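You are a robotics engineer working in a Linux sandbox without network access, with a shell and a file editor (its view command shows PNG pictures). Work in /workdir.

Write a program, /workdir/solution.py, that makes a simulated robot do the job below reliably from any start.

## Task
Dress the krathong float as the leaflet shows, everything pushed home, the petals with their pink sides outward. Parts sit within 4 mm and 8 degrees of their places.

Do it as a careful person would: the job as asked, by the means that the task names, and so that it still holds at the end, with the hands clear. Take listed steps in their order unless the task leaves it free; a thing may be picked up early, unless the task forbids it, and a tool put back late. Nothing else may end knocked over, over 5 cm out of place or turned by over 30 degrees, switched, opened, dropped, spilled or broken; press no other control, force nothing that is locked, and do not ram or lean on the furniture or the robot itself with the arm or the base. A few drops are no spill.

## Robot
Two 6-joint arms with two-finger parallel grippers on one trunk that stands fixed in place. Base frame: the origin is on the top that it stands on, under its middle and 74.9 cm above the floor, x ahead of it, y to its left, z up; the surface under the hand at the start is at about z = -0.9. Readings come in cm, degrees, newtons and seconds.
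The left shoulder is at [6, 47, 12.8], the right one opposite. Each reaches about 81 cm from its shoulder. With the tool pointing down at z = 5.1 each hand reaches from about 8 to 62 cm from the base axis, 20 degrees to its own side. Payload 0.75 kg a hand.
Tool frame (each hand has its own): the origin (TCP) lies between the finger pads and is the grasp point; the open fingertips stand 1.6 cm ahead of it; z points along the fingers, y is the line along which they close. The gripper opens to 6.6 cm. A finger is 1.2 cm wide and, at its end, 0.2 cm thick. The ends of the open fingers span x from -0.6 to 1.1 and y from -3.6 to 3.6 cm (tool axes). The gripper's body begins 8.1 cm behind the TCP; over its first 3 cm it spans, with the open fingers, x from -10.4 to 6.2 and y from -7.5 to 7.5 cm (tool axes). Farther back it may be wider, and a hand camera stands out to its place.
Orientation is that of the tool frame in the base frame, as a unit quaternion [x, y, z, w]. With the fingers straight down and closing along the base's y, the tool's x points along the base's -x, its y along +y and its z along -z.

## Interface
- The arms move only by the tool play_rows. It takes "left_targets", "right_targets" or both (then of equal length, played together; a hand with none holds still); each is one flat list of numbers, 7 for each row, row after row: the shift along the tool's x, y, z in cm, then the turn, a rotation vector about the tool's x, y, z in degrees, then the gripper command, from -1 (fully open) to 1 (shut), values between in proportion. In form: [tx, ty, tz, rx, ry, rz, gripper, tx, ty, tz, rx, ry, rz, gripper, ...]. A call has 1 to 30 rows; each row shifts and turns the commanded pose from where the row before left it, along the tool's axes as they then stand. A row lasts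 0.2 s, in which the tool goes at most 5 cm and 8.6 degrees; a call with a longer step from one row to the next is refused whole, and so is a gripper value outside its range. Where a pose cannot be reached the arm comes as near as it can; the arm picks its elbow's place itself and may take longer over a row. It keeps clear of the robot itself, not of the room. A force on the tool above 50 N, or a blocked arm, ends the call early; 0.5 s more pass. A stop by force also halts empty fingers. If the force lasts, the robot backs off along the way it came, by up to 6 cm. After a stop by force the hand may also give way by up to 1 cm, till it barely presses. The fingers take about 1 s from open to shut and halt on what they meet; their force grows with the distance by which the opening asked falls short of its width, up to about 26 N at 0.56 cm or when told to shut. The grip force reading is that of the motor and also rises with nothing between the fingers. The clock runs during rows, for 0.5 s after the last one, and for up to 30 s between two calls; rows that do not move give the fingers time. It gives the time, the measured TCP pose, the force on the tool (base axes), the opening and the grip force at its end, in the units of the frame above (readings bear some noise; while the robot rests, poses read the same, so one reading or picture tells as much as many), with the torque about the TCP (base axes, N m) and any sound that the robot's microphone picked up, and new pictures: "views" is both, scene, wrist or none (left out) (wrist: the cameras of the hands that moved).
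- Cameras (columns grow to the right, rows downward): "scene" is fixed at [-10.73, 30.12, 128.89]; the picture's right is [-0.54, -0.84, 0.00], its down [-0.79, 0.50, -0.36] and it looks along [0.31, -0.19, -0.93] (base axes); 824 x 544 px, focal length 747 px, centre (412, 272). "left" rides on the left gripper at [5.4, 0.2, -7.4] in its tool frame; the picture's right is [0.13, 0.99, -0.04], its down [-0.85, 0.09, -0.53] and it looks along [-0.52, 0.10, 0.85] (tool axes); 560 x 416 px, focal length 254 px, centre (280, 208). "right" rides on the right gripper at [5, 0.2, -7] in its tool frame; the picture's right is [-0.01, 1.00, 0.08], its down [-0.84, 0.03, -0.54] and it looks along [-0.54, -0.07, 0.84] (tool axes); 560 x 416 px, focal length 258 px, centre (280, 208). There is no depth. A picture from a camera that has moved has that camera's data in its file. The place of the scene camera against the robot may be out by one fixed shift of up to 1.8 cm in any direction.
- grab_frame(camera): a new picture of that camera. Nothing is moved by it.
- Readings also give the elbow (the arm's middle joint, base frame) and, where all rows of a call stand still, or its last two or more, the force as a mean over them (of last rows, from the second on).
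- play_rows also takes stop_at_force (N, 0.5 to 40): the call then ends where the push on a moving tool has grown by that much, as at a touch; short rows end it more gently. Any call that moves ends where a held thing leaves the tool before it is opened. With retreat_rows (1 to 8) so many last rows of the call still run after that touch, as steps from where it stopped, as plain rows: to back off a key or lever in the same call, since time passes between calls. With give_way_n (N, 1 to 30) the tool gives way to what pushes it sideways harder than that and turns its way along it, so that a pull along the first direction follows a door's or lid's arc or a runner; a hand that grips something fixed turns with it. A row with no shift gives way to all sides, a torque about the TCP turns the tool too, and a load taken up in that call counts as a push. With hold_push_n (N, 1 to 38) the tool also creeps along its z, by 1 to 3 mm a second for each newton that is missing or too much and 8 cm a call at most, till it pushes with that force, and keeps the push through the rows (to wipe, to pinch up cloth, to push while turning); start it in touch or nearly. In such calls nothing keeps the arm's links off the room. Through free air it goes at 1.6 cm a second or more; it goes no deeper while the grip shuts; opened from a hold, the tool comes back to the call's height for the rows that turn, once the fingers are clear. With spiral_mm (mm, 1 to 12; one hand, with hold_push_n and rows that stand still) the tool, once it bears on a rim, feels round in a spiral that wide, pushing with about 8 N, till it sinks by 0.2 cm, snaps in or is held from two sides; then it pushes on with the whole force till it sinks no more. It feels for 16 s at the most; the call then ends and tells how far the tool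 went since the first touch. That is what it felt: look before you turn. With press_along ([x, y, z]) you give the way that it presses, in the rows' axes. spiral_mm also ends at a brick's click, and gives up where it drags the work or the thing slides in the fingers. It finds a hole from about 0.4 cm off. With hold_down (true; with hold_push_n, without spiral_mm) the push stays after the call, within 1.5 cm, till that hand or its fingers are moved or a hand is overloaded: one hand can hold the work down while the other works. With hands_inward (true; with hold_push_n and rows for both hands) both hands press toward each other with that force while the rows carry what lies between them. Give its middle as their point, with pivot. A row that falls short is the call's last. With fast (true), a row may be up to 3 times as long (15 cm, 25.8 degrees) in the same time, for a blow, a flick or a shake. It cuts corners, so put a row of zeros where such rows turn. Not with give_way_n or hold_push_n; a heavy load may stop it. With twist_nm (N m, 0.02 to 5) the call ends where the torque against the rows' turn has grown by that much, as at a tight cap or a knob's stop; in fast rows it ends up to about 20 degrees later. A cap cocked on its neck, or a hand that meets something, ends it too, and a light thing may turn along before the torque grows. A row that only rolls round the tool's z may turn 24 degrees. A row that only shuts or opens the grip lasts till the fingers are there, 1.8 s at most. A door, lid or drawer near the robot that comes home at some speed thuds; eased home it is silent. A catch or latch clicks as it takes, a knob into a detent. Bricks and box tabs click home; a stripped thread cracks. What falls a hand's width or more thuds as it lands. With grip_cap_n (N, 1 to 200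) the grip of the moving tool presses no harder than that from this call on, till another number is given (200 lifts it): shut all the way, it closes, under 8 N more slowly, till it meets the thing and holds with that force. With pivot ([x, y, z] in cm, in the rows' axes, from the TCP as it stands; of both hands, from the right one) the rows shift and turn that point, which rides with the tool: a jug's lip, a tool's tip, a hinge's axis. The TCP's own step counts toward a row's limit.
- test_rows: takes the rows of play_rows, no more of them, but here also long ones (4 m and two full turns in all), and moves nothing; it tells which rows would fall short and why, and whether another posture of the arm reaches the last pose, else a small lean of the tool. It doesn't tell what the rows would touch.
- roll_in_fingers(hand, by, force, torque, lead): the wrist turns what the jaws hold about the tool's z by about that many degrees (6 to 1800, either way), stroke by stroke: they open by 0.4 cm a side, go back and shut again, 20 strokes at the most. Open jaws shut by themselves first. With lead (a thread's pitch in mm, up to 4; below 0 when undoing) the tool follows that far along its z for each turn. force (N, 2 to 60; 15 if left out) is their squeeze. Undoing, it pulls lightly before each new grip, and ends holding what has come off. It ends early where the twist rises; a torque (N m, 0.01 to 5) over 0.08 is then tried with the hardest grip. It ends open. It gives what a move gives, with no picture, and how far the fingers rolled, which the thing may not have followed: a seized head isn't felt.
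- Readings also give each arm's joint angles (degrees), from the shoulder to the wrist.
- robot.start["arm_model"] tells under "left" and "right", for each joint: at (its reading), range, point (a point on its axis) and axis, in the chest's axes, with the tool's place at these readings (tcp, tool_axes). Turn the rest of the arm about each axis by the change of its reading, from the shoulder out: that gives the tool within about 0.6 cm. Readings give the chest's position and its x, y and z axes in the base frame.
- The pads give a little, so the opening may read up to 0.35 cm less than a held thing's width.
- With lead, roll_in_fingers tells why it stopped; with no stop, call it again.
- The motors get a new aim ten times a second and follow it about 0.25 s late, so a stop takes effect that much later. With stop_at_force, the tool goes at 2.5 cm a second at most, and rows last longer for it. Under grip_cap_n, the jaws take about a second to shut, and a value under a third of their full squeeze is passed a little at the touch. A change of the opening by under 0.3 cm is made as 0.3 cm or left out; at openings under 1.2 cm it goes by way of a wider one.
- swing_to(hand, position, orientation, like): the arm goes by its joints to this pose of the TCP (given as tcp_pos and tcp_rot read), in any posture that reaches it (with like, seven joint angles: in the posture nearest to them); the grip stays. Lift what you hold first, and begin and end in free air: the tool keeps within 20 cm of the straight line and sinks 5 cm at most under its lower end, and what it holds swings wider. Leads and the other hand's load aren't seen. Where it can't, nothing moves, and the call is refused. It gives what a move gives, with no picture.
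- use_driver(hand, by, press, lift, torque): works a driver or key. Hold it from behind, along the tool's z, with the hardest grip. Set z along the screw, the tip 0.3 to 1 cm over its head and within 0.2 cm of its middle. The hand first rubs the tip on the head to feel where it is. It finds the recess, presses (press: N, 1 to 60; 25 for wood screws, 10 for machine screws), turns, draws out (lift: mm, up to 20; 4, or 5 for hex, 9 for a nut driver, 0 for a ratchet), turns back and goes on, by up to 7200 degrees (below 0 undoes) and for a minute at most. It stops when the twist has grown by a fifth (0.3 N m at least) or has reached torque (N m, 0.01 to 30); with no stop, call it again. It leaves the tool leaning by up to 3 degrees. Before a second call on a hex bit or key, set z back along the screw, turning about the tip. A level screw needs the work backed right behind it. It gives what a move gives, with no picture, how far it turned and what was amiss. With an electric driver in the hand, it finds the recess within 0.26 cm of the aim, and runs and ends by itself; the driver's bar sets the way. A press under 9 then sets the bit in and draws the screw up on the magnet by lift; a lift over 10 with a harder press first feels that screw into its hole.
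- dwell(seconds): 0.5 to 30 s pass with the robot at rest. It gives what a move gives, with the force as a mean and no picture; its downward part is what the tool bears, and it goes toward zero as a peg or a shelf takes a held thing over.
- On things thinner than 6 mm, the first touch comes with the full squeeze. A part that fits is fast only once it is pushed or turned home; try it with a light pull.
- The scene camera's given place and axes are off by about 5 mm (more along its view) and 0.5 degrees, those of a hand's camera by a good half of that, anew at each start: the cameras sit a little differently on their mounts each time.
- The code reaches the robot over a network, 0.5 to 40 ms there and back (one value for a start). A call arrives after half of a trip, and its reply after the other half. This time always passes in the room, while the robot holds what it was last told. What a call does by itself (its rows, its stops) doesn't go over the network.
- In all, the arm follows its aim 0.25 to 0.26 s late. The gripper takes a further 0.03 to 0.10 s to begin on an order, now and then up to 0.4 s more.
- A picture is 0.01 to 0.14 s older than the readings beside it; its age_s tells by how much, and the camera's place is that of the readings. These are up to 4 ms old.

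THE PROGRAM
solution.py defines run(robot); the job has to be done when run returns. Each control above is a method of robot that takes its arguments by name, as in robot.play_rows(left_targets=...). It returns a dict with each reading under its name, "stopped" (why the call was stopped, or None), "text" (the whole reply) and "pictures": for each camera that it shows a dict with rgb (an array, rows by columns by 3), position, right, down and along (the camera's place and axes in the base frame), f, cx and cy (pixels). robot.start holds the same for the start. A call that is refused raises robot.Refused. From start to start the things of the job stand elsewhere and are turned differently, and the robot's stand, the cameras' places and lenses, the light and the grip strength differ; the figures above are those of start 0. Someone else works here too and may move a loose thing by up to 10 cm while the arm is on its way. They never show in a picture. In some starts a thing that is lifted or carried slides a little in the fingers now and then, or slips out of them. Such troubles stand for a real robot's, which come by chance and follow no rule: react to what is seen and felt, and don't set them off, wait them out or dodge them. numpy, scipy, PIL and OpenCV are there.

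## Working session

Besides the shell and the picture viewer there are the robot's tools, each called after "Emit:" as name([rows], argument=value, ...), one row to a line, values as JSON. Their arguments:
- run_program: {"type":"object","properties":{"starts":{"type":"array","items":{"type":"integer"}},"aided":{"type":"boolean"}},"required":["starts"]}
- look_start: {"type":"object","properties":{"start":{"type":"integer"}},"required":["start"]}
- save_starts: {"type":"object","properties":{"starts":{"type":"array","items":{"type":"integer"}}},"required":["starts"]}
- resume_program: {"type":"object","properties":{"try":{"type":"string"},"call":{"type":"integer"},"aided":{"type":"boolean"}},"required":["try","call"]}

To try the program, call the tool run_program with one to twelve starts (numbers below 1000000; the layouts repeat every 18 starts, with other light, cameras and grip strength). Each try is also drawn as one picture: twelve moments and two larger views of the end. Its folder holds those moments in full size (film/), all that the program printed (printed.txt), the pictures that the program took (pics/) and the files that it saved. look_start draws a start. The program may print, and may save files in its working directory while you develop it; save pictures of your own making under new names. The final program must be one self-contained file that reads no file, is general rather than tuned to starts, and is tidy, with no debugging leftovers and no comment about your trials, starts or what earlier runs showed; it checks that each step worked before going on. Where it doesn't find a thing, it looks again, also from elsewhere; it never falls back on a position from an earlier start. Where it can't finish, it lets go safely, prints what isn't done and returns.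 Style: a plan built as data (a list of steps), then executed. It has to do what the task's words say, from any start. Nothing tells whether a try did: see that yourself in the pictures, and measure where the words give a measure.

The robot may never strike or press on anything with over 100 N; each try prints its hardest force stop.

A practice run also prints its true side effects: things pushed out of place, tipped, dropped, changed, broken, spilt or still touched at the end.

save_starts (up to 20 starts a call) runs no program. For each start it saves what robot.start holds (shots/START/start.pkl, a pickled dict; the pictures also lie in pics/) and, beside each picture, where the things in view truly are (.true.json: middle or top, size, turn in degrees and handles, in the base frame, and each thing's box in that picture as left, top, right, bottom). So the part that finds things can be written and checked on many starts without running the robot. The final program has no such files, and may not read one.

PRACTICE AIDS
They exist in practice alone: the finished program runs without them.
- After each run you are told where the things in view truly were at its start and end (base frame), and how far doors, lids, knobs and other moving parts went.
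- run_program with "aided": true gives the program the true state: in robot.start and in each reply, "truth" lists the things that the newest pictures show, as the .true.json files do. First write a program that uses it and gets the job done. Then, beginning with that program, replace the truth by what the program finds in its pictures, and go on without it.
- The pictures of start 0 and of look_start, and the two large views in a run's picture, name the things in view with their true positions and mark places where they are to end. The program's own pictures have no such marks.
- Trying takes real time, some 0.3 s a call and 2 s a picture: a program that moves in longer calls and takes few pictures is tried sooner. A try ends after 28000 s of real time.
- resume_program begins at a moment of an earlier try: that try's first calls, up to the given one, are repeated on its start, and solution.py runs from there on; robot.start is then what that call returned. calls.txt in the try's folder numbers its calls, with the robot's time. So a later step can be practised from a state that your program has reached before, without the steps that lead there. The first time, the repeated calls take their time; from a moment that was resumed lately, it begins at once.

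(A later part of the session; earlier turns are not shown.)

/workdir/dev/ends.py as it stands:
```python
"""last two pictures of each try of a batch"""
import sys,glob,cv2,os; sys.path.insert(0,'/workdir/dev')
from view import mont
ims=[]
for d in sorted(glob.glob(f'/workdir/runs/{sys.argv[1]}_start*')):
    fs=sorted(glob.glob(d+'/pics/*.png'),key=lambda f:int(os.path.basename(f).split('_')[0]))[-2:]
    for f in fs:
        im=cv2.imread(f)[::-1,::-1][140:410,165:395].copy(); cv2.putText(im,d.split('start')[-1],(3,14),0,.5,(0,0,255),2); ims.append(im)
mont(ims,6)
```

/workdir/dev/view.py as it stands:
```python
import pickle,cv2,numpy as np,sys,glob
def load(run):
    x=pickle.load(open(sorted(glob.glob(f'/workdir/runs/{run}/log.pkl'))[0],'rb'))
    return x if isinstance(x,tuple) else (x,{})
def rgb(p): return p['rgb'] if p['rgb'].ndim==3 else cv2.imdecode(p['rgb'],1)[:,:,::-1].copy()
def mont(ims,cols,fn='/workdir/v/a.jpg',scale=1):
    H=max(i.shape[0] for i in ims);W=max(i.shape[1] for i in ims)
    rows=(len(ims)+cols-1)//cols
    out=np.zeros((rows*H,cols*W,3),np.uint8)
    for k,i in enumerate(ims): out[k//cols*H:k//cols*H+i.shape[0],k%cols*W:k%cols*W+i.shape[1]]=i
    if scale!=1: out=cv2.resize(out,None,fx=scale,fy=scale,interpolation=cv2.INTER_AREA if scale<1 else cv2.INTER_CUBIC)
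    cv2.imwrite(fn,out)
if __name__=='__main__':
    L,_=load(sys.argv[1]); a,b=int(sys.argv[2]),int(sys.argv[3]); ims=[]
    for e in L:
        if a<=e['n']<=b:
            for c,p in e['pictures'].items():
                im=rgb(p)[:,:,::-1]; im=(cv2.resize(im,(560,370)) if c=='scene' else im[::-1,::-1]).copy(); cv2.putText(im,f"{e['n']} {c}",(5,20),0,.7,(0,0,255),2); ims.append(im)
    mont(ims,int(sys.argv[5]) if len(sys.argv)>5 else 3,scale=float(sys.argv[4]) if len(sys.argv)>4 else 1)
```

Emit:
run_program(starts=[15,3015,51234,77777,160482,219906,350020,421339,538871,604250,777123,915608])

```text
start 15: the program ran to its end; ended at 1723 s after 1152 calls; force stops 0; side effects: none; picture: runs/039_start15/film.png
truly, at the start (base frame, cm): banana trunk float middle [39.9, -7.0, 1.1], turned -89.0 degrees; marigold middle [28.4, -27.0, 2.2], turned 102.0 degrees; marigold middle [29.3, -33.9, 2.2], turned 142.0 degrees; marigold middle [30.1, -40.8, 2.2], turned 110.0 degrees; marigold middle [35.3, -29.4, 2.2], turned -148.0 degrees; marigold middle [36.2, -36.8, 2.2], turned 158.0 degrees; folded leaf petal middle [19.2, 28.2, 4.5], turned -86.0 degrees; folded leaf petal middle [19.8, 17.9, 4.5], turned -86.0 degrees; folded leaf petal middle [26.2, 28.6, 4.5], turned -86.0 degrees; folded leaf petal middle [26.9, 18.4, 4.5], turned -86.0 degrees; folded leaf petal middle [33.3, 29.1, 4.5], turned -86.0 degrees; folded leaf petal middle [33.9, 18.9, 4.5], turned -86.0 degrees; folded leaf petal middle [40.3, 29.5, 4.5], turned -86.0 degrees; folded leaf petal middle [41.0, 19.3, 4.5], turned -87.0 degrees; yellow candle middle [42.7, -32.3, 4.7], turned -176.0 degrees; incense stick middle [48.5, -24.0, 7.6], turned -83.0 degrees
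truly, at the end (base frame, cm): banana trunk float middle [39.9, -7.2, 1.1], turned -89.0 degrees; marigold middle [41.2, -2.6, 3.5], turned 31.0 degrees; marigold middle [41.4, -11.7, 3.5], turned 137.0 degrees; marigold middle [44.7, -7.1, 3.5], turned 101.0 degrees; marigold middle [35.9, -4.4, 3.5], turned -60.0 degrees; marigold middle [36.0, -10.1, 3.5], turned 89.0 degrees; folded leaf petal middle [39.6, 1.1, 5.8], turned -179.0 degrees; folded leaf petal middle [48.2, -7.0, 5.8], turned 92.0 degrees; folded leaf petal middle [31.5, -7.5, 5.8], turned -89.0 degrees; folded leaf petal middle [34.3, -1.8, 5.8], turned -133.0 degrees; folded leaf petal middle [45.5, -12.5, 5.8], turned 47.0 degrees; folded leaf petal middle [45.2, -1.6, 5.8], turned 136.0 degrees; folded leaf petal middle [40.1, -15.5, 5.8], turned 2.0 degrees; folded leaf petal middle [34.5, -12.8, 5.8], turned -43.0 degrees; yellow candle middle [39.9, -7.2, 6.0], turned -146.0 degrees; incense stick middle [38.9, -9.1, 8.9], turned -65.0 degrees
The krathong is dressed.

start 3015: the program ran to its end; ended at 1757 s after 1054 calls; force stops 0; side effects: none; picture: runs/039_start3015/film.png
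truly, at the start (base frame, cm): banana trunk float middle [36.7, -2.7, 1.8], turned -94.0 degrees; marigold middle [24.2, -22.5, 3.0], turned 151.0 degrees; marigold middle [23.9, -29.4, 3.0], turned 170.0 degrees; marigold middle [23.7, -36.4, 3.0], turned 142.0 degrees; marigold middle [30.5, -26.0, 3.0], turned -121.0 degrees; marigold middle [30.3, -33.4, 3.0], turned 104.0 degrees; folded leaf petal middle [25.3, 32.6, 5.2], turned -92.0 degrees; folded leaf petal middle [25.0, 22.5, 5.2], turned -92.0 degrees; folded leaf petal middle [32.4, 32.4, 5.2], turned -92.0 degrees; folded leaf petal middle [32.0, 22.2, 5.2], turned -92.0 degrees; folded leaf petal middle [39.4, 32.2, 5.2], turned -92.0 degrees; folded leaf petal middle [39.1, 22.0, 5.2], turned -92.0 degrees; folded leaf petal middle [46.4, 31.9, 5.2], turned -92.0 degrees; folded leaf petal middle [46.1, 21.7, 5.2], turned -92.0 degrees; yellow candle middle [37.4, -29.9, 5.4], turned -64.0 degrees; incense stick middle [44.5, -22.8, 8.3], turned -92.0 degrees
truly, at the end (base frame, cm): banana trunk float middle [36.7, -2.6, 1.8], turned -94.0 degrees; marigold middle [38.5, 1.9, 4.3], turned 112.0 degrees; marigold middle [32.5, -5.1, 4.3], turned 142.0 degrees; marigold middle [41.4, -2.9, 4.3], turned 122.0 degrees; marigold middle [37.8, -7.2, 4.3], turned -73.0 degrees; marigold middle [33.0, 0.6, 4.3], turned 154.0 degrees; folded leaf petal middle [42.5, 2.4, 6.5], turned 130.0 degrees; folded leaf petal middle [36.0, -10.9, 6.5], turned -4.0 degrees; folded leaf petal middle [28.3, -2.0, 6.5], turned -93.0 degrees; folded leaf petal middle [41.6, -8.4, 6.5], turned 41.0 degrees; folded leaf petal middle [44.9, -3.2, 6.5], turned 85.0 degrees; folded leaf petal middle [31.7, 3.2, 6.5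], turned -139.0 degrees; folded leaf petal middle [37.3, 5.7, 6.5], turned 176.0 degrees; folded leaf petal middle [30.8, -7.6, 6.5], turned -50.0 degrees; yellow candle middle [18.7, -5.6, 0.5], turned -45.0 degrees; incense stick middle [43.1, -23.5, 8.3], turned -91.0 degrees
Not done, since the candle is not in the fingers as it should be. The float lacks: candle, incense, incense, incense.

start 51234: the program ran to its end; ended at 1826 s after 1308 calls; force stops 0; side effects: none; picture: runs/039_start51234/film.png
truly, at the start (base frame, cm): banana trunk float middle [39.2, -3.1, 1.6], turned -88.0 degrees; marigold middle [28.7, -27.2, 2.9], turned -121.0 degrees; marigold middle [30.0, -34.5, 2.9], turned 77.0 degrees; marigold middle [31.3, -41.7, 2.9], turned -32.0 degrees; marigold middle [36.1, -29.4, 2.9], turned -33.0 degrees; marigold middle [37.5, -37.1, 2.9], turned 38.0 degrees; folded leaf petal middle [20.0, 31.6, 5.3], turned -85.0 degrees; folded leaf petal middle [21.0, 20.9, 5.3], turned -85.0 degrees; folded leaf petal middle [27.5, 32.3, 5.3], turned -85.0 degrees; folded leaf petal middle [28.5, 21.6, 5.3], turned -85.0 degrees; folded leaf petal middle [34.9, 33.0, 5.3], turned -85.0 degrees; folded leaf petal middle [35.9, 22.2, 5.3], turned -85.0 degrees; folded leaf petal middle [42.3, 33.7, 5.3], turned -85.0 degrees; folded leaf petal middle [43.3, 22.9, 5.3], turned -85.0 degrees; yellow candle middle [44.0, -31.9, 5.4], turned -128.0 degrees; incense stick middle [50.1, -23.1, 8.6], turned -80.0 degrees
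truly, at the end (base frame, cm): banana trunk float middle [39.0, -3.2, 1.6], turned -88.0 degrees; marigold middle [40.5, 1.7, 4.3], turned -67.0 degrees; marigold middle [40.8, -7.9, 4.3], turned 138.0 degrees; marigold middle [44.1, -3.0, 4.3], turned 53.0 degrees; marigold middle [34.8, -0.3, 4.3], turned 15.0 degrees; marigold middle [35.0, -6.3, 4.3], turned 38.0 degrees; folded leaf petal middle [44.6, 2.8, 6.6], turned 136.0 degrees; folded leaf petal middle [33.4, -9.1, 6.6], turned -43.0 degrees; folded leaf petal middle [47.8, -2.9, 6.6], turned 92.0 degrees; folded leaf petal middle [39.3, -12.0, 6.6], turned 2.0 degrees; folded leaf petal middle [33.1, 2.5, 6.6], turned -134.0 degrees; folded leaf petal middle [45.0, -8.7, 6.6], turned 47.0 degrees; folded leaf petal middle [38.8, 5.6, 6.6], turned -179.0 degrees; folded leaf petal middle [30.2, -3.4, 6.6], turned -87.0 degrees; yellow candle middle [39.0, -3.1, 6.8], turned -97.0 degrees; incense stick middle [37.9, -5.4, 9.9], turned -63.0 degrees
The krathong is dressed.

start 77777: the program ran to its end; ended at 1768 s after 1118 calls; force stops 0; side effects: none; picture: runs/039_start77777/film.png
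truly, at the start (base frame, cm): banana trunk float middle [36.5, 2.1, 1.5], turned -95.0 degrees; marigold middle [20.1, -17.8, 2.7], turned 40.0 degrees; marigold middle [19.9, -24.9, 2.7], turned -58.0 degrees; marigold middle [19.6, -32.0, 2.7], turned -49.0 degrees; marigold middle [26.6, -21.4, 2.7], turned 66.0 degrees; marigold middle [26.4, -28.9, 2.7], turned 16.0 degrees; folded leaf petal middle [26.3, 38.5, 5.0], turned -98.0 degrees; folded leaf petal middle [24.7, 28.2, 5.0], turned -98.0 degrees; folded leaf petal middle [33.4, 37.4, 5.0], turned -98.0 degrees; folded leaf petal middle [31.9, 27.1, 5.0], turned -98.0 degrees; folded leaf petal middle [40.5, 36.4, 5.0], turned -98.0 degrees; folded leaf petal middle [39.0, 26.1, 5.0], turned -98.0 degrees; folded leaf petal middle [47.6, 35.3, 5.0], turned -98.0 degrees; folded leaf petal middle [46.0, 25.0, 5.0], turned -98.0 degrees; yellow candle middle [33.6, -25.4, 5.1], turned -73.0 degrees; incense stick middle [40.8, -18.0, 8.1], turned -92.0 degrees
truly, at the end (base frame, cm): banana trunk float middle [36.4, 2.0, 1.5], turned -94.0 degrees; marigold middle [32.2, -0.6, 4.0], turned -21.0 degrees; marigold middle [32.7, 5.1, 4.0], turned -115.0 degrees; marigold middle [38.3, 6.5, 4.0], turned -101.0 degrees; marigold middle [41.3, 1.6, 4.0], turned 110.0 degrees; marigold middle [37.5, -2.8, 4.0], turned -13.0 degrees; folded leaf petal middle [44.9, 1.3, 6.3], turned 86.0 degrees; folded leaf petal middle [41.5, -4.0, 6.3], turned 41.0 degrees; folded leaf petal middle [30.5, -3.2, 6.3], turned -49.0 degrees; folded leaf petal middle [31.3, 7.9, 6.3], turned -139.0 degrees; folded leaf petal middle [37.1, 10.5, 6.3], turned 176.0 degrees; folded leaf petal middle [35.7, -6.5, 6.3],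 turned -4.0 degrees; folded leaf petal middle [42.3, 7.1, 6.3], turned 130.0 degrees; folded leaf petal middle [28.0, 2.6, 6.3], turned -93.0 degrees; yellow candle middle [36.4, 2.0, 6.5], turned -11.0 degrees; incense stick middle [35.4, 0.4, 9.5], turned -76.0 degrees
The krathong is dressed.

start 160482: the program ran to its end; ended at 1518 s after 1019 calls; force stops 0; side effects: none; picture: runs/039_start160482/film.png
truly, at the start (base frame, cm): banana trunk float middle [36.4, -3.2, 1.6], turned -89.0 degrees; marigold middle [22.8, -23.0, 2.8], turned 106.0 degrees; marigold middle [22.4, -30.3, 2.8], turned -26.0 degrees; marigold middle [22.1, -37.5, 2.8], turned -89.0 degrees; marigold middle [29.4, -26.7, 2.8], turned 25.0 degrees; marigold middle [29.0, -34.4, 2.8], turned 21.0 degrees; folded leaf petal middle [24.2, 33.0, 5.1], turned -93.0 degrees; folded leaf petal middle [23.6, 22.4, 5.1], turned -93.0 degrees; folded leaf petal middle [31.5, 32.6, 5.1], turned -93.0 degrees; folded leaf petal middle [30.9, 22.0, 5.1], turned -93.0 degrees; folded leaf petal middle [38.9, 32.2, 5.1], turned -93.0 degrees; folded leaf petal middle [38.2, 21.6, 5.1], turned -93.0 degrees; folded leaf petal middle [45.6, 21.1, 5.1], turned -94.0 degrees; yellow candle middle [36.4, -30.9, 5.3], turned -13.0 degrees; incense stick middle [43.8, -23.4, 8.4], turned -93.0 degrees; incense stick middle [43.9, -31.4, 8.4], turned -93.0 degrees
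truly, at the end (base frame, cm): banana trunk float middle [36.1, -2.6, 1.6], turned -91.0 degrees; marigold middle [37.6, -7.5, 4.1], turned 61.0 degrees; marigold middle [41.1, -2.8, 4.1], turned -60.0 degrees; marigold middle [32.1, -5.5, 4.1], turned -162.0 degrees; marigold middle [37.8, 2.1, 4.1], turned 78.0 degrees; marigold middle [32.2, 0.4, 4.1], turned 74.0 degrees; folded leaf petal middle [41.9, 2.9, 6.5], turned 134.0 degrees; folded leaf petal middle [36.0, -11.3, 6.5], turned -1.0 degrees; folded leaf petal middle [30.6, 3.1, 6.5], turned -136.0 degrees; folded leaf petal middle [41.7, -8.4, 6.5], turned 44.0 degrees; folded leaf petal middle [44.9, -2.8, 6.5], turned 89.0 degrees; folded leaf petal middle [27.4, -2.5, 6.5], turned -91.0 degrees; folded leaf petal middle [36.3, 6.1, 6.5], turned 179.0 degrees; folded leaf petal middle [30.4, -8.2, 6.5], turned -45.0 degrees; yellow candle middle [36.2, -2.7, 6.7], turned 12.0 degrees; incense stick middle [34.8, -4.6, 9.7], turned -68.0 degrees
The krathong is dressed.

start 219906: the program ran to its end; ended at 1615 s after 1077 calls; force stops 0; side effects: none; picture: runs/039_start219906/film.png
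truly, at the start (base frame, cm): banana trunk float middle [35.9, 0.9, 1.1], turned -88.0 degrees; marigold middle [26.1, -19.3, 2.4], turned -30.0 degrees; marigold middle [26.8, -26.7, 2.4], turned -40.0 degrees; marigold middle [27.4, -34.2, 2.4], turned 15.0 degrees; marigold middle [33.4, -22.2, 2.4], turned -160.0 degrees; marigold middle [34.1, -30.1, 2.4], turned -44.0 degrees; folded leaf petal middle [18.6, 32.6, 4.8], turned -80.0 degrees; folded leaf petal middle [20.6, 21.8, 4.8], turned -80.0 degrees; folded leaf petal middle [26.1, 33.9, 4.8], turned -80.0 degrees; folded leaf petal middle [28.0, 23.1, 4.8], turned -80.0 degrees; folded leaf petal middle [33.5, 35.3, 4.8], turned -80.0 degrees; folded leaf petal middle [35.5, 24.5, 4.8], turned -80.0 degrees; folded leaf petal middle [41.0, 36.6, 4.8], turned -80.0 degrees; folded leaf petal middle [42.9, 25.8, 4.8], turned -80.0 degrees; yellow candle middle [41.2, -25.5, 4.9], turned -156.0 degrees; incense stick middle [48.0, -17.0, 8.1], turned -85.0 degrees
truly, at the end (base frame, cm): banana trunk float middle [35.8, 1.0, 1.1], turned -88.0 degrees; marigold middle [40.9, 1.2, 3.7], turned -74.0 degrees; marigold middle [31.4, 3.9, 3.7], turned -89.0 degrees; marigold middle [37.5, -3.9, 3.7], turned -3.0 degrees; marigold middle [31.6, -2.2, 3.7], turned -104.0 degrees; marigold middle [37.2, 6.0, 3.7], turned -55.0 degrees; folded leaf petal middle [35.4, 9.9, 6.2], turned -178.0 degrees; folded leaf petal middle [26.8, 0.6, 6.2], turned -88.0 degrees; folded leaf petal middle [44.7, 1.3, 6.2], turned 92.0 degrees; folded leaf petal middle [36.1, -8.0, 6.2], turned 2.0 degrees; folded leaf petal middle [30.1, -5.1, 6.2], turned -43.0 degrees; folded leaf petal middle [29.7, 6.6, 6.2], turned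 -132.0 degrees; folded leaf petal middle [41.4, 7.0, 6.2], turned 137.0 degrees; folded leaf petal middle [41.8, -4.7, 6.2], turned 46.0 degrees; yellow candle middle [35.8, 1.0, 6.3], turned -130.0 degrees; incense stick middle [34.9, -1.3, 9.5], turned -61.0 degrees
The krathong is dressed.

start 350020: the program ran to its end; ended at 1594 s after 1021 calls; force stops 0; side effects: none; picture: runs/039_start350020/film.png
truly, at the start (base frame, cm): banana trunk float middle [33.3, -5.7, 1.9], turned -85.0 degrees; marigold middle [24.6, -27.8, 3.1], turned -82.0 degrees; marigold middle [25.2, -35.0, 3.1], turned -122.0 degrees; marigold middle [31.6, -30.6, 3.1], turned -71.0 degrees; marigold middle [32.3, -38.2, 3.1], turned -98.0 degrees; folded leaf petal middle [15.0, 23.2, 5.5], turned -72.0 degrees; folded leaf petal middle [18.3, 13.1, 5.5], turned -72.0 degrees; folded leaf petal middle [22.0, 25.5, 5.5], turned -72.0 degrees; folded leaf petal middle [25.2, 15.4, 5.5], turned -72.0 degrees; folded leaf petal middle [29.0, 27.7, 5.5], turned -72.0 degrees; folded leaf petal middle [32.2, 17.6, 5.5], turned -72.0 degrees; folded leaf petal middle [35.9, 29.9, 5.5], turned -72.0 degrees; folded leaf petal middle [39.1, 19.8, 5.5], turned -72.0 degrees; yellow candle middle [39.1, -33.8, 5.6], turned -60.0 degrees; incense stick middle [45.6, -25.3, 8.7], turned -85.0 degrees; incense stick middle [46.4, -32.9, 8.7], turned -85.0 degrees
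truly, at the end (base frame, cm): banana trunk float middle [33.2, -5.5, 1.9], turned -86.0 degrees; marigold middle [35.1, -10.1, 4.5], turned -37.0 degrees; marigold middle [28.9, -2.8, 4.5], turned -113.0 degrees; marigold middle [34.4, -0.6, 4.5], turned 73.0 degrees; marigold middle [29.4, -8.7, 4.5], turned -46.0 degrees; marigold middle [38.2, -5.1, 4.5], turned -106.0 degrees; folded leaf petal middle [32.6, 3.3, 6.8], turned -175.0 degrees; folded leaf petal middle [33.9, -14.1, 6.8], turned 4.0 degrees; folded leaf petal middle [27.2, -0.2, 6.8], turned -131.0 degrees; folded leaf petal middle [24.5, -6.1, 6.8], turned -85.0 degrees; folded leaf petal middle [28.0, -11.5, 6.8], turned -41.0 degrees; folded leaf petal middle [39.3, -10.7, 6.8], turned 49.0 degrees; folded leaf petal middle [41.9, -4.9, 6.8], turned 94.0 degrees; folded leaf petal middle [38.5, 0.6, 6.8], turned 139.0 degrees; yellow candle middle [33.2, -5.5, 7.0], turned -26.0 degrees; incense stick middle [32.0, -7.2, 10.0], turned -58.0 degrees
The krathong is dressed.

start 421339: the program ran to its end; ended at 1819 s after 1243 calls; force stops 0; side effects: none; picture: runs/039_start421339/film.png
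truly, at the start (base frame, cm): banana trunk float middle [39.8, -2.3, 1.3], turned -88.0 degrees; marigold middle [28.2, -23.3, 2.5], turned -176.0 degrees; marigold middle [28.7, -30.3, 2.5], turned 28.0 degrees; marigold middle [29.2, -37.3, 2.5], turned -177.0 degrees; marigold middle [34.9, -26.1, 2.5], turned 103.0 degrees; marigold middle [35.5, -33.5, 2.5], turned 131.0 degrees; folded leaf petal middle [21.7, 33.2, 4.7], turned -89.0 degrees; folded leaf petal middle [22.0, 22.9, 4.7], turned -89.0 degrees; folded leaf petal middle [28.8, 33.3, 4.7], turned -89.0 degrees; folded leaf petal middle [29.1, 23.1, 4.7], turned -89.0 degrees; folded leaf petal middle [35.9, 33.5, 4.7], turned -89.0 degrees; folded leaf petal middle [36.2, 23.2, 4.7], turned -89.0 degrees; folded leaf petal middle [43.0, 33.7, 4.7], turned -88.0 degrees; folded leaf petal middle [43.3, 23.4, 4.7], turned -89.0 degrees; yellow candle middle [42.2, -29.3, 4.9], turned -155.0 degrees; incense stick middle [48.7, -21.3, 7.9], turned -86.0 degrees
truly, at the end (base frame, cm): banana trunk float middle [25.1, -0.4, 1.3], turned -86.0 degrees; marigold middle [30.0, 0.0, 3.8], turned 150.0 degrees; marigold middle [26.3, 4.3, 3.8], turned 10.0 degrees; marigold middle [21.4, -3.5, 3.8], turned 179.0 degrees; marigold middle [21.0, 2.2, 3.8], turned 143.0 degrees; marigold middle [27.0, -4.9, 3.8], turned 115.0 degrees; folded leaf petal middle [21.6, 33.3, 4.7], turned -89.0 degrees; folded leaf petal middle [20.0, -6.3, 6.0], turned -41.0 degrees; folded leaf petal middle [19.2, 4.7, 6.1], turned -131.0 degrees; folded leaf petal middle [25.8, -8.8, 6.1], turned 4.0 degrees; folded leaf petal middle [19.5, -3.2, 5.6], turned -126.0 degrees; folded leaf petal middle [31.0, -5.4,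 6.1], turned 49.0 degrees; folded leaf petal middle [24.5, 8.1, 6.1], turned -176.0 degrees; folded leaf petal middle [16.7, -1.0, 6.1], turned -86.0 degrees; yellow candle middle [41.1, -29.8, 4.9], turned -155.0 degrees; incense stick middle [47.7, -21.9, 7.9], turned -85.0 degrees
Not done, since there is no way to set every petal. The float lacks: candle, petal, petal, incense, incense, incense.

start 538871: the program ran to its end; ended at 1841 s after 1218 calls; force stops 0; side effects: none; picture: runs/039_start538871/film.png
truly, at the start (base frame, cm): banana trunk float middle [34.9, -4.7, 1.6], turned -96.0 degrees; marigold middle [21.2, -21.8, 2.8], turned -171.0 degrees; marigold middle [20.8, -29.1, 2.8], turned -25.0 degrees; marigold middle [20.5, -36.4, 2.8], turned -81.0 degrees; marigold middle [27.8, -25.5, 2.8], turned -95.0 degrees; marigold middle [27.4, -33.3, 2.8], turned -99.0 degrees; folded leaf petal middle [21.4, 34.6, 5.1], turned -94.0 degrees; folded leaf petal middle [20.7, 24.0, 5.1], turned -94.0 degrees; folded leaf petal middle [28.8, 34.1, 5.1], turned -94.0 degrees; folded leaf petal middle [28.1, 23.5, 5.1], turned -94.0 degrees; folded leaf petal middle [36.2, 33.7, 5.1], turned -94.0 degrees; folded leaf petal middle [35.5, 23.0, 5.1], turned -94.0 degrees; folded leaf petal middle [43.5, 33.2, 5.1], turned -94.0 degrees; folded leaf petal middle [42.8, 22.5, 5.1], turned -94.0 degrees; yellow candle middle [34.9, -29.8, 5.3], turned 103.0 degrees; incense stick middle [42.7, -22.6, 8.4], turned -93.0 degrees
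truly, at the end (base frame, cm): banana trunk float middle [34.7, -4.9, 1.6], turned -96.0 degrees; marigold middle [39.7, -5.3, 4.1], turned -179.0 degrees; marigold middle [30.9, -1.5, 4.1], turned -93.0 degrees; marigold middle [35.7, -9.8, 4.1], turned -146.0 degrees; marigold middle [36.7, -0.3, 4.1], turned -44.0 degrees; marigold middle [30.3, -7.4, 4.1], turned -13.0 degrees; folded leaf petal middle [40.9, 0.3, 6.5], turned 129.0 degrees; folded leaf petal middle [29.6, 1.4, 6.5], turned -141.0 degrees; folded leaf petal middle [43.4, -5.7, 6.5], turned 84.0 degrees; folded leaf petal middle [33.9, -13.5, 6.5], turned -6.0 degrees; folded leaf petal middle [28.4, -10.0, 6.5], turned -51.0 degrees; folded leaf petal middle [26.0, -4.0, 6.5], turned -96.0 degrees; folded leaf petal middle [35.5, 3.8, 6.5], turned 174.0 degrees; folded leaf petal middle [39.8, -11.1, 6.5], turned 40.0 degrees; yellow candle middle [34.7, -4.9, 6.7], turned 129.0 degrees; incense stick middle [33.1, -6.9, 9.8], turned -70.0 degrees
The krathong is dressed.

start 604250: the program ran to its end; ended at 1768 s after 1196 calls; force stops 0; side effects: none; picture: runs/039_start604250/film.png
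truly, at the start (base frame, cm): banana trunk float middle [38.8, -2.1, 1.8], turned -90.0 degrees; marigold middle [29.9, -25.3, 2.9], turned 177.0 degrees; marigold middle [31.4, -32.1, 2.9], turned 151.0 degrees; marigold middle [32.9, -38.9, 2.9], turned -46.0 degrees; marigold middle [36.9, -27.0, 2.9], turned -119.0 degrees; marigold middle [38.5, -34.3, 2.9], turned -56.0 degrees; folded leaf petal middle [18.5, 28.3, 5.2], turned -76.0 degrees; folded leaf petal middle [21.0, 18.4, 5.2], turned -76.0 degrees; folded leaf petal middle [25.4, 30.0, 5.2], turned -76.0 degrees; folded leaf petal middle [27.9, 20.1, 5.2], turned -76.0 degrees; folded leaf petal middle [32.3, 31.7, 5.2], turned -76.0 degrees; folded leaf petal middle [34.8, 21.8, 5.2], turned -76.0 degrees; folded leaf petal middle [39.2, 33.4, 5.2], turned -76.0 degrees; folded leaf petal middle [41.6, 23.5, 5.2], turned -76.0 degrees; incense stick middle [49.8, -20.2, 8.3], turned -78.0 degrees; incense stick middle [51.3, -27.6, 8.3], turned -78.0 degrees
truly, at the end (base frame, cm): banana trunk float middle [39.1, -2.3, 1.8], turned -92.0 degrees; marigold middle [40.7, 2.3, 4.2], turned 149.0 degrees; marigold middle [35.2, 0.7, 4.2], turned 115.0 degrees; marigold middle [43.9, -2.5, 4.2], turned -54.0 degrees; marigold middle [35.1, -5.0, 4.2], turned -53.0 degrees; marigold middle [40.4, -6.9, 4.2], turned -68.0 degrees; folded leaf petal middle [33.7, 3.4, 6.5], turned -136.0 degrees; folded leaf petal middle [47.3, -2.5, 6.5], turned 88.0 degrees; folded leaf petal middle [30.8, -2.1, 6.5], turned -92.0 degrees; folded leaf petal middle [38.8, -10.5, 6.5], turned -1.0 degrees; folded leaf petal middle [44.7, 3.0, 6.5], turned 134.0 degrees; folded leaf petal middle [44.4, -8.0,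 6.5], turned 43.0 degrees; folded leaf petal middle [39.2, 6.0, 6.5], turned 177.0 degrees; folded leaf petal middle [33.4, -7.6, 6.5], turned -47.0 degrees; yellow candle middle [39.1, -2.3, 6.7], turned -149.0 degrees; incense stick middle [38.1, -3.9, 9.6], turned -60.0 degrees
The krathong is dressed.

start 777123: the program ran to its end; ended at 1689 s after 1153 calls; force stops 0; side effects: none; picture: runs/039_start777123/film.png
truly, at the start (base frame, cm): banana trunk float middle [36.7, -2.7, 1.8], turned -94.0 degrees; marigold middle [24.2, -22.5, 3.0], turned 151.0 degrees; marigold middle [23.9, -29.4, 3.0], turned 170.0 degrees; marigold middle [23.7, -36.4, 3.0], turned 142.0 degrees; marigold middle [30.5, -26.0, 3.0], turned -121.0 degrees; marigold middle [30.3, -33.4, 3.0], turned 104.0 degrees; folded leaf petal middle [25.0, 22.5, 5.2], turned -92.0 degrees; folded leaf petal middle [32.4, 32.4, 5.2], turned -92.0 degrees; folded leaf petal middle [32.0, 22.2, 5.2], turned -92.0 degrees; folded leaf petal middle [39.4, 32.2, 5.2], turned -92.0 degrees; folded leaf petal middle [39.1, 22.0, 5.2], turned -92.0 degrees; folded leaf petal middle [46.4, 31.9, 5.2], turned -92.0 degrees; folded leaf petal middle [46.1, 21.7, 5.2], turned -92.0 degrees; yellow candle middle [37.4, -29.9, 5.4], turned -64.0 degrees; incense stick middle [44.7, -22.5, 8.3], turned -92.0 degrees; incense stick middle [44.5, -29.9, 8.3], turned -92.0 degrees
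truly, at the end (base frame, cm): banana trunk float middle [36.9, -2.7, 1.8], turned -92.0 degrees; marigold middle [33.1, 0.3, 4.3], turned 99.0 degrees; marigold middle [32.9, -5.4, 4.3], turned 148.0 degrees; marigold middle [41.6, -2.9, 4.3], turned 129.0 degrees; marigold middle [38.5, 1.8, 4.3], turned -64.0 degrees; marigold middle [38.2, -7.3, 4.3], turned 169.0 degrees; folded leaf petal middle [42.5, 2.5, 6.5], turned 133.0 degrees; folded leaf petal middle [36.6, -11.1, 6.5], turned -2.0 degrees; folded leaf petal middle [28.5, -2.4, 6.5], turned -92.0 degrees; folded leaf petal middle [42.1, -8.3, 6.5], turned 43.0 degrees; folded leaf petal middle [45.2, -3.0, 6.5], turned 88.0 degrees; folded leaf petal middle [31.6, 2.9, 6.5], turned -137.0 degrees; folded leaf petal middle [37.2, 5.6, 6.5], turned 178.0 degrees; folded leaf petal middle [31.3, -8.0, 6.5], turned -46.0 degrees; yellow candle middle [36.9, -2.7, 6.7], turned -11.0 degrees; incense stick middle [35.5, -4.7, 9.6], turned -67.0 degrees
The krathong is dressed.

start 915608: the program ran to its end; ended at 1547 s after 1044 calls; force stops 0; side effects: none; picture: runs/039_start915608/film.png
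truly, at the start (base frame, cm): banana trunk float middle [34.3, -2.3, 1.4], turned -93.0 degrees; marigold middle [22.1, -21.1, 2.5], turned -130.0 degrees; marigold middle [22.6, -28.2, 2.5], turned 128.0 degrees; marigold middle [23.1, -35.3, 2.5], turned 32.0 degrees; marigold middle [28.9, -23.9, 2.5], turned -105.0 degrees; marigold middle [29.5, -31.5, 2.5], turned 114.0 degrees; folded leaf petal middle [17.0, 32.4, 4.8], turned -85.0 degrees; folded leaf petal middle [17.9, 22.1, 4.8], turned -85.0 degrees; folded leaf petal middle [24.1, 33.0, 4.8], turned -85.0 degrees; folded leaf petal middle [25.0, 22.7, 4.8], turned -85.0 degrees; folded leaf petal middle [31.3, 33.7, 4.8], turned -85.0 degrees; folded leaf petal middle [32.2, 23.3, 4.8], turned -85.0 degrees; folded leaf petal middle [38.4, 34.3, 4.8], turned -85.0 degrees; folded leaf petal middle [39.3, 24.0, 4.8], turned -85.0 degrees; yellow candle middle [36.2, -27.2, 5.0], turned -89.0 degrees; incense stick middle [42.8, -19.2, 8.0], turned -86.0 degrees
truly, at the end (base frame, cm): banana trunk float middle [34.4, -2.3, 1.4], turned -93.0 degrees; marigold middle [30.6, 0.8, 3.9], turned 175.0 degrees; marigold middle [39.3, -2.5, 3.9], turned 133.0 degrees; marigold middle [35.7, -7.0, 3.9], turned 7.0 degrees; marigold middle [36.1, 2.3, 3.9], turned -50.0 degrees; marigold middle [30.3, -5.0, 3.9], turned -160.0 degrees; folded leaf petal middle [34.8, 6.2, 6.2], turned 178.0 degrees; folded leaf petal middle [26.0, -1.9, 6.2], turned -92.0 degrees; folded leaf petal middle [40.3, 3.0, 6.2], turned 132.0 degrees; folded leaf petal middle [34.0, -10.7, 6.2], turned -3.0 degrees; folded leaf petal middle [42.8, -2.7, 6.2], turned 87.0 degrees; folded leaf petal middle [39.7, -8.1, 6.2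], turned 42.0 degrees; folded leaf petal middle [28.6, -7.5, 6.2], turned -48.0 degrees; folded leaf petal middle [29.1, 3.6, 6.2], turned -138.0 degrees; yellow candle middle [34.4, -2.3, 6.3], turned -42.0 degrees; incense stick middle [33.5, -3.9, 9.3], turned -61.0 degrees
The krathong is dressed.
```

```bash
cd /workdir; cp -r src old/src039; grep -E "TROUBLE|ROCK|MISS|STOP|NOTE" runs/039_*/trace.txt | cut -c10-170 | sed 's/.trace.txt:/ /'; python dev/ends.py 039
```

```text
start15 878 1376 MISS petal 3 0 -0.04
start15 1059 1607 MISS incense 15 0 -0.14
start3015 126 330 TROUBLE the marigold is not in the fingers as it should be
start3015 139 374 TROUBLE the marigold is not in the fingers as it should be
start3015 320 621 MISS marigold 12 0 -0.04
start3015 672 1114 MISS petal 4 0 1.04
start3015 794 1301 MISS petal 5 0 0.9
start3015 968 1534 TROUBLE the candle is not in the fingers as it should be
start3015 981 1572 TROUBLE the candle is not in the fingers as it should be
start3015 994 1612 TROUBLE the candle is not in the fingers as it should be
start3015 1006 1650 TROUBLE the candle is not in the fingers as it should be
start3015 1019 1690 TROUBLE the candle is not in the fingers as it should be
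start3015 1032 1729 TROUBLE the candle is not in the fingers as it should be
start350020 771 1246 ROCK 4 [-0.51  1.73  0.04]
start350020 812 1305 ROCK 4 [0.27 1.6  0.18]
start421339 873 1308 MISS petal 1 0 -0.08
start421339 931 1366 MISS petal 1 1 -0.03
start421339 960 1403 MISS petal 1 2 -0.05
start421339 992 1439 MISS petal 1 3 -0.11
start421339 1006 1456 TROUBLE the left hand can't reach its goal
start421339 1042 1520 TROUBLE there is no way to set every petal
start421339 1076 1572 TROUBLE there is no way to set every petal
start421339 1110 1624 TROUBLE there is no way to set every petal
start421339 1144 1678 TROUBLE there is no way to set every petal
start421339 1179 1731 TROUBLE there is no way to set every petal
start421339 1214 1784 TROUBLE there is no way to set every petal
start51234 903 1324 MISS petal 1 0 -0.03
start51234 946 1371 MISS petal 1 1 0.01
start51234 1264 1766 MISS incense 16 0 -0.22
start538871 306 537 NOTE right hand out of reach, approached as far as the arm can: row 1 (row 1: the arm would meet the robot's body; short by 0.6 cm 
start538871 307 538 TROUBLE the right hand was stopped
start538871 1071 1656 MISS incense 15 0 -0.14
start604250 900 1394 MISS petal 4 0 0.25
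start604250 922 1423 MISS petal 4 1 -0.13
start777123 669 1064 MISS petal 8 0 -0.04
start777123 750 1172 MISS petal 5 0 0.2
start777123 786 1210 MISS petal 5 1 0.07
start77777 665 1094 MISS petal 6 0 -0.14
start77777 1086 1665 TROUBLE a part has left the float
```

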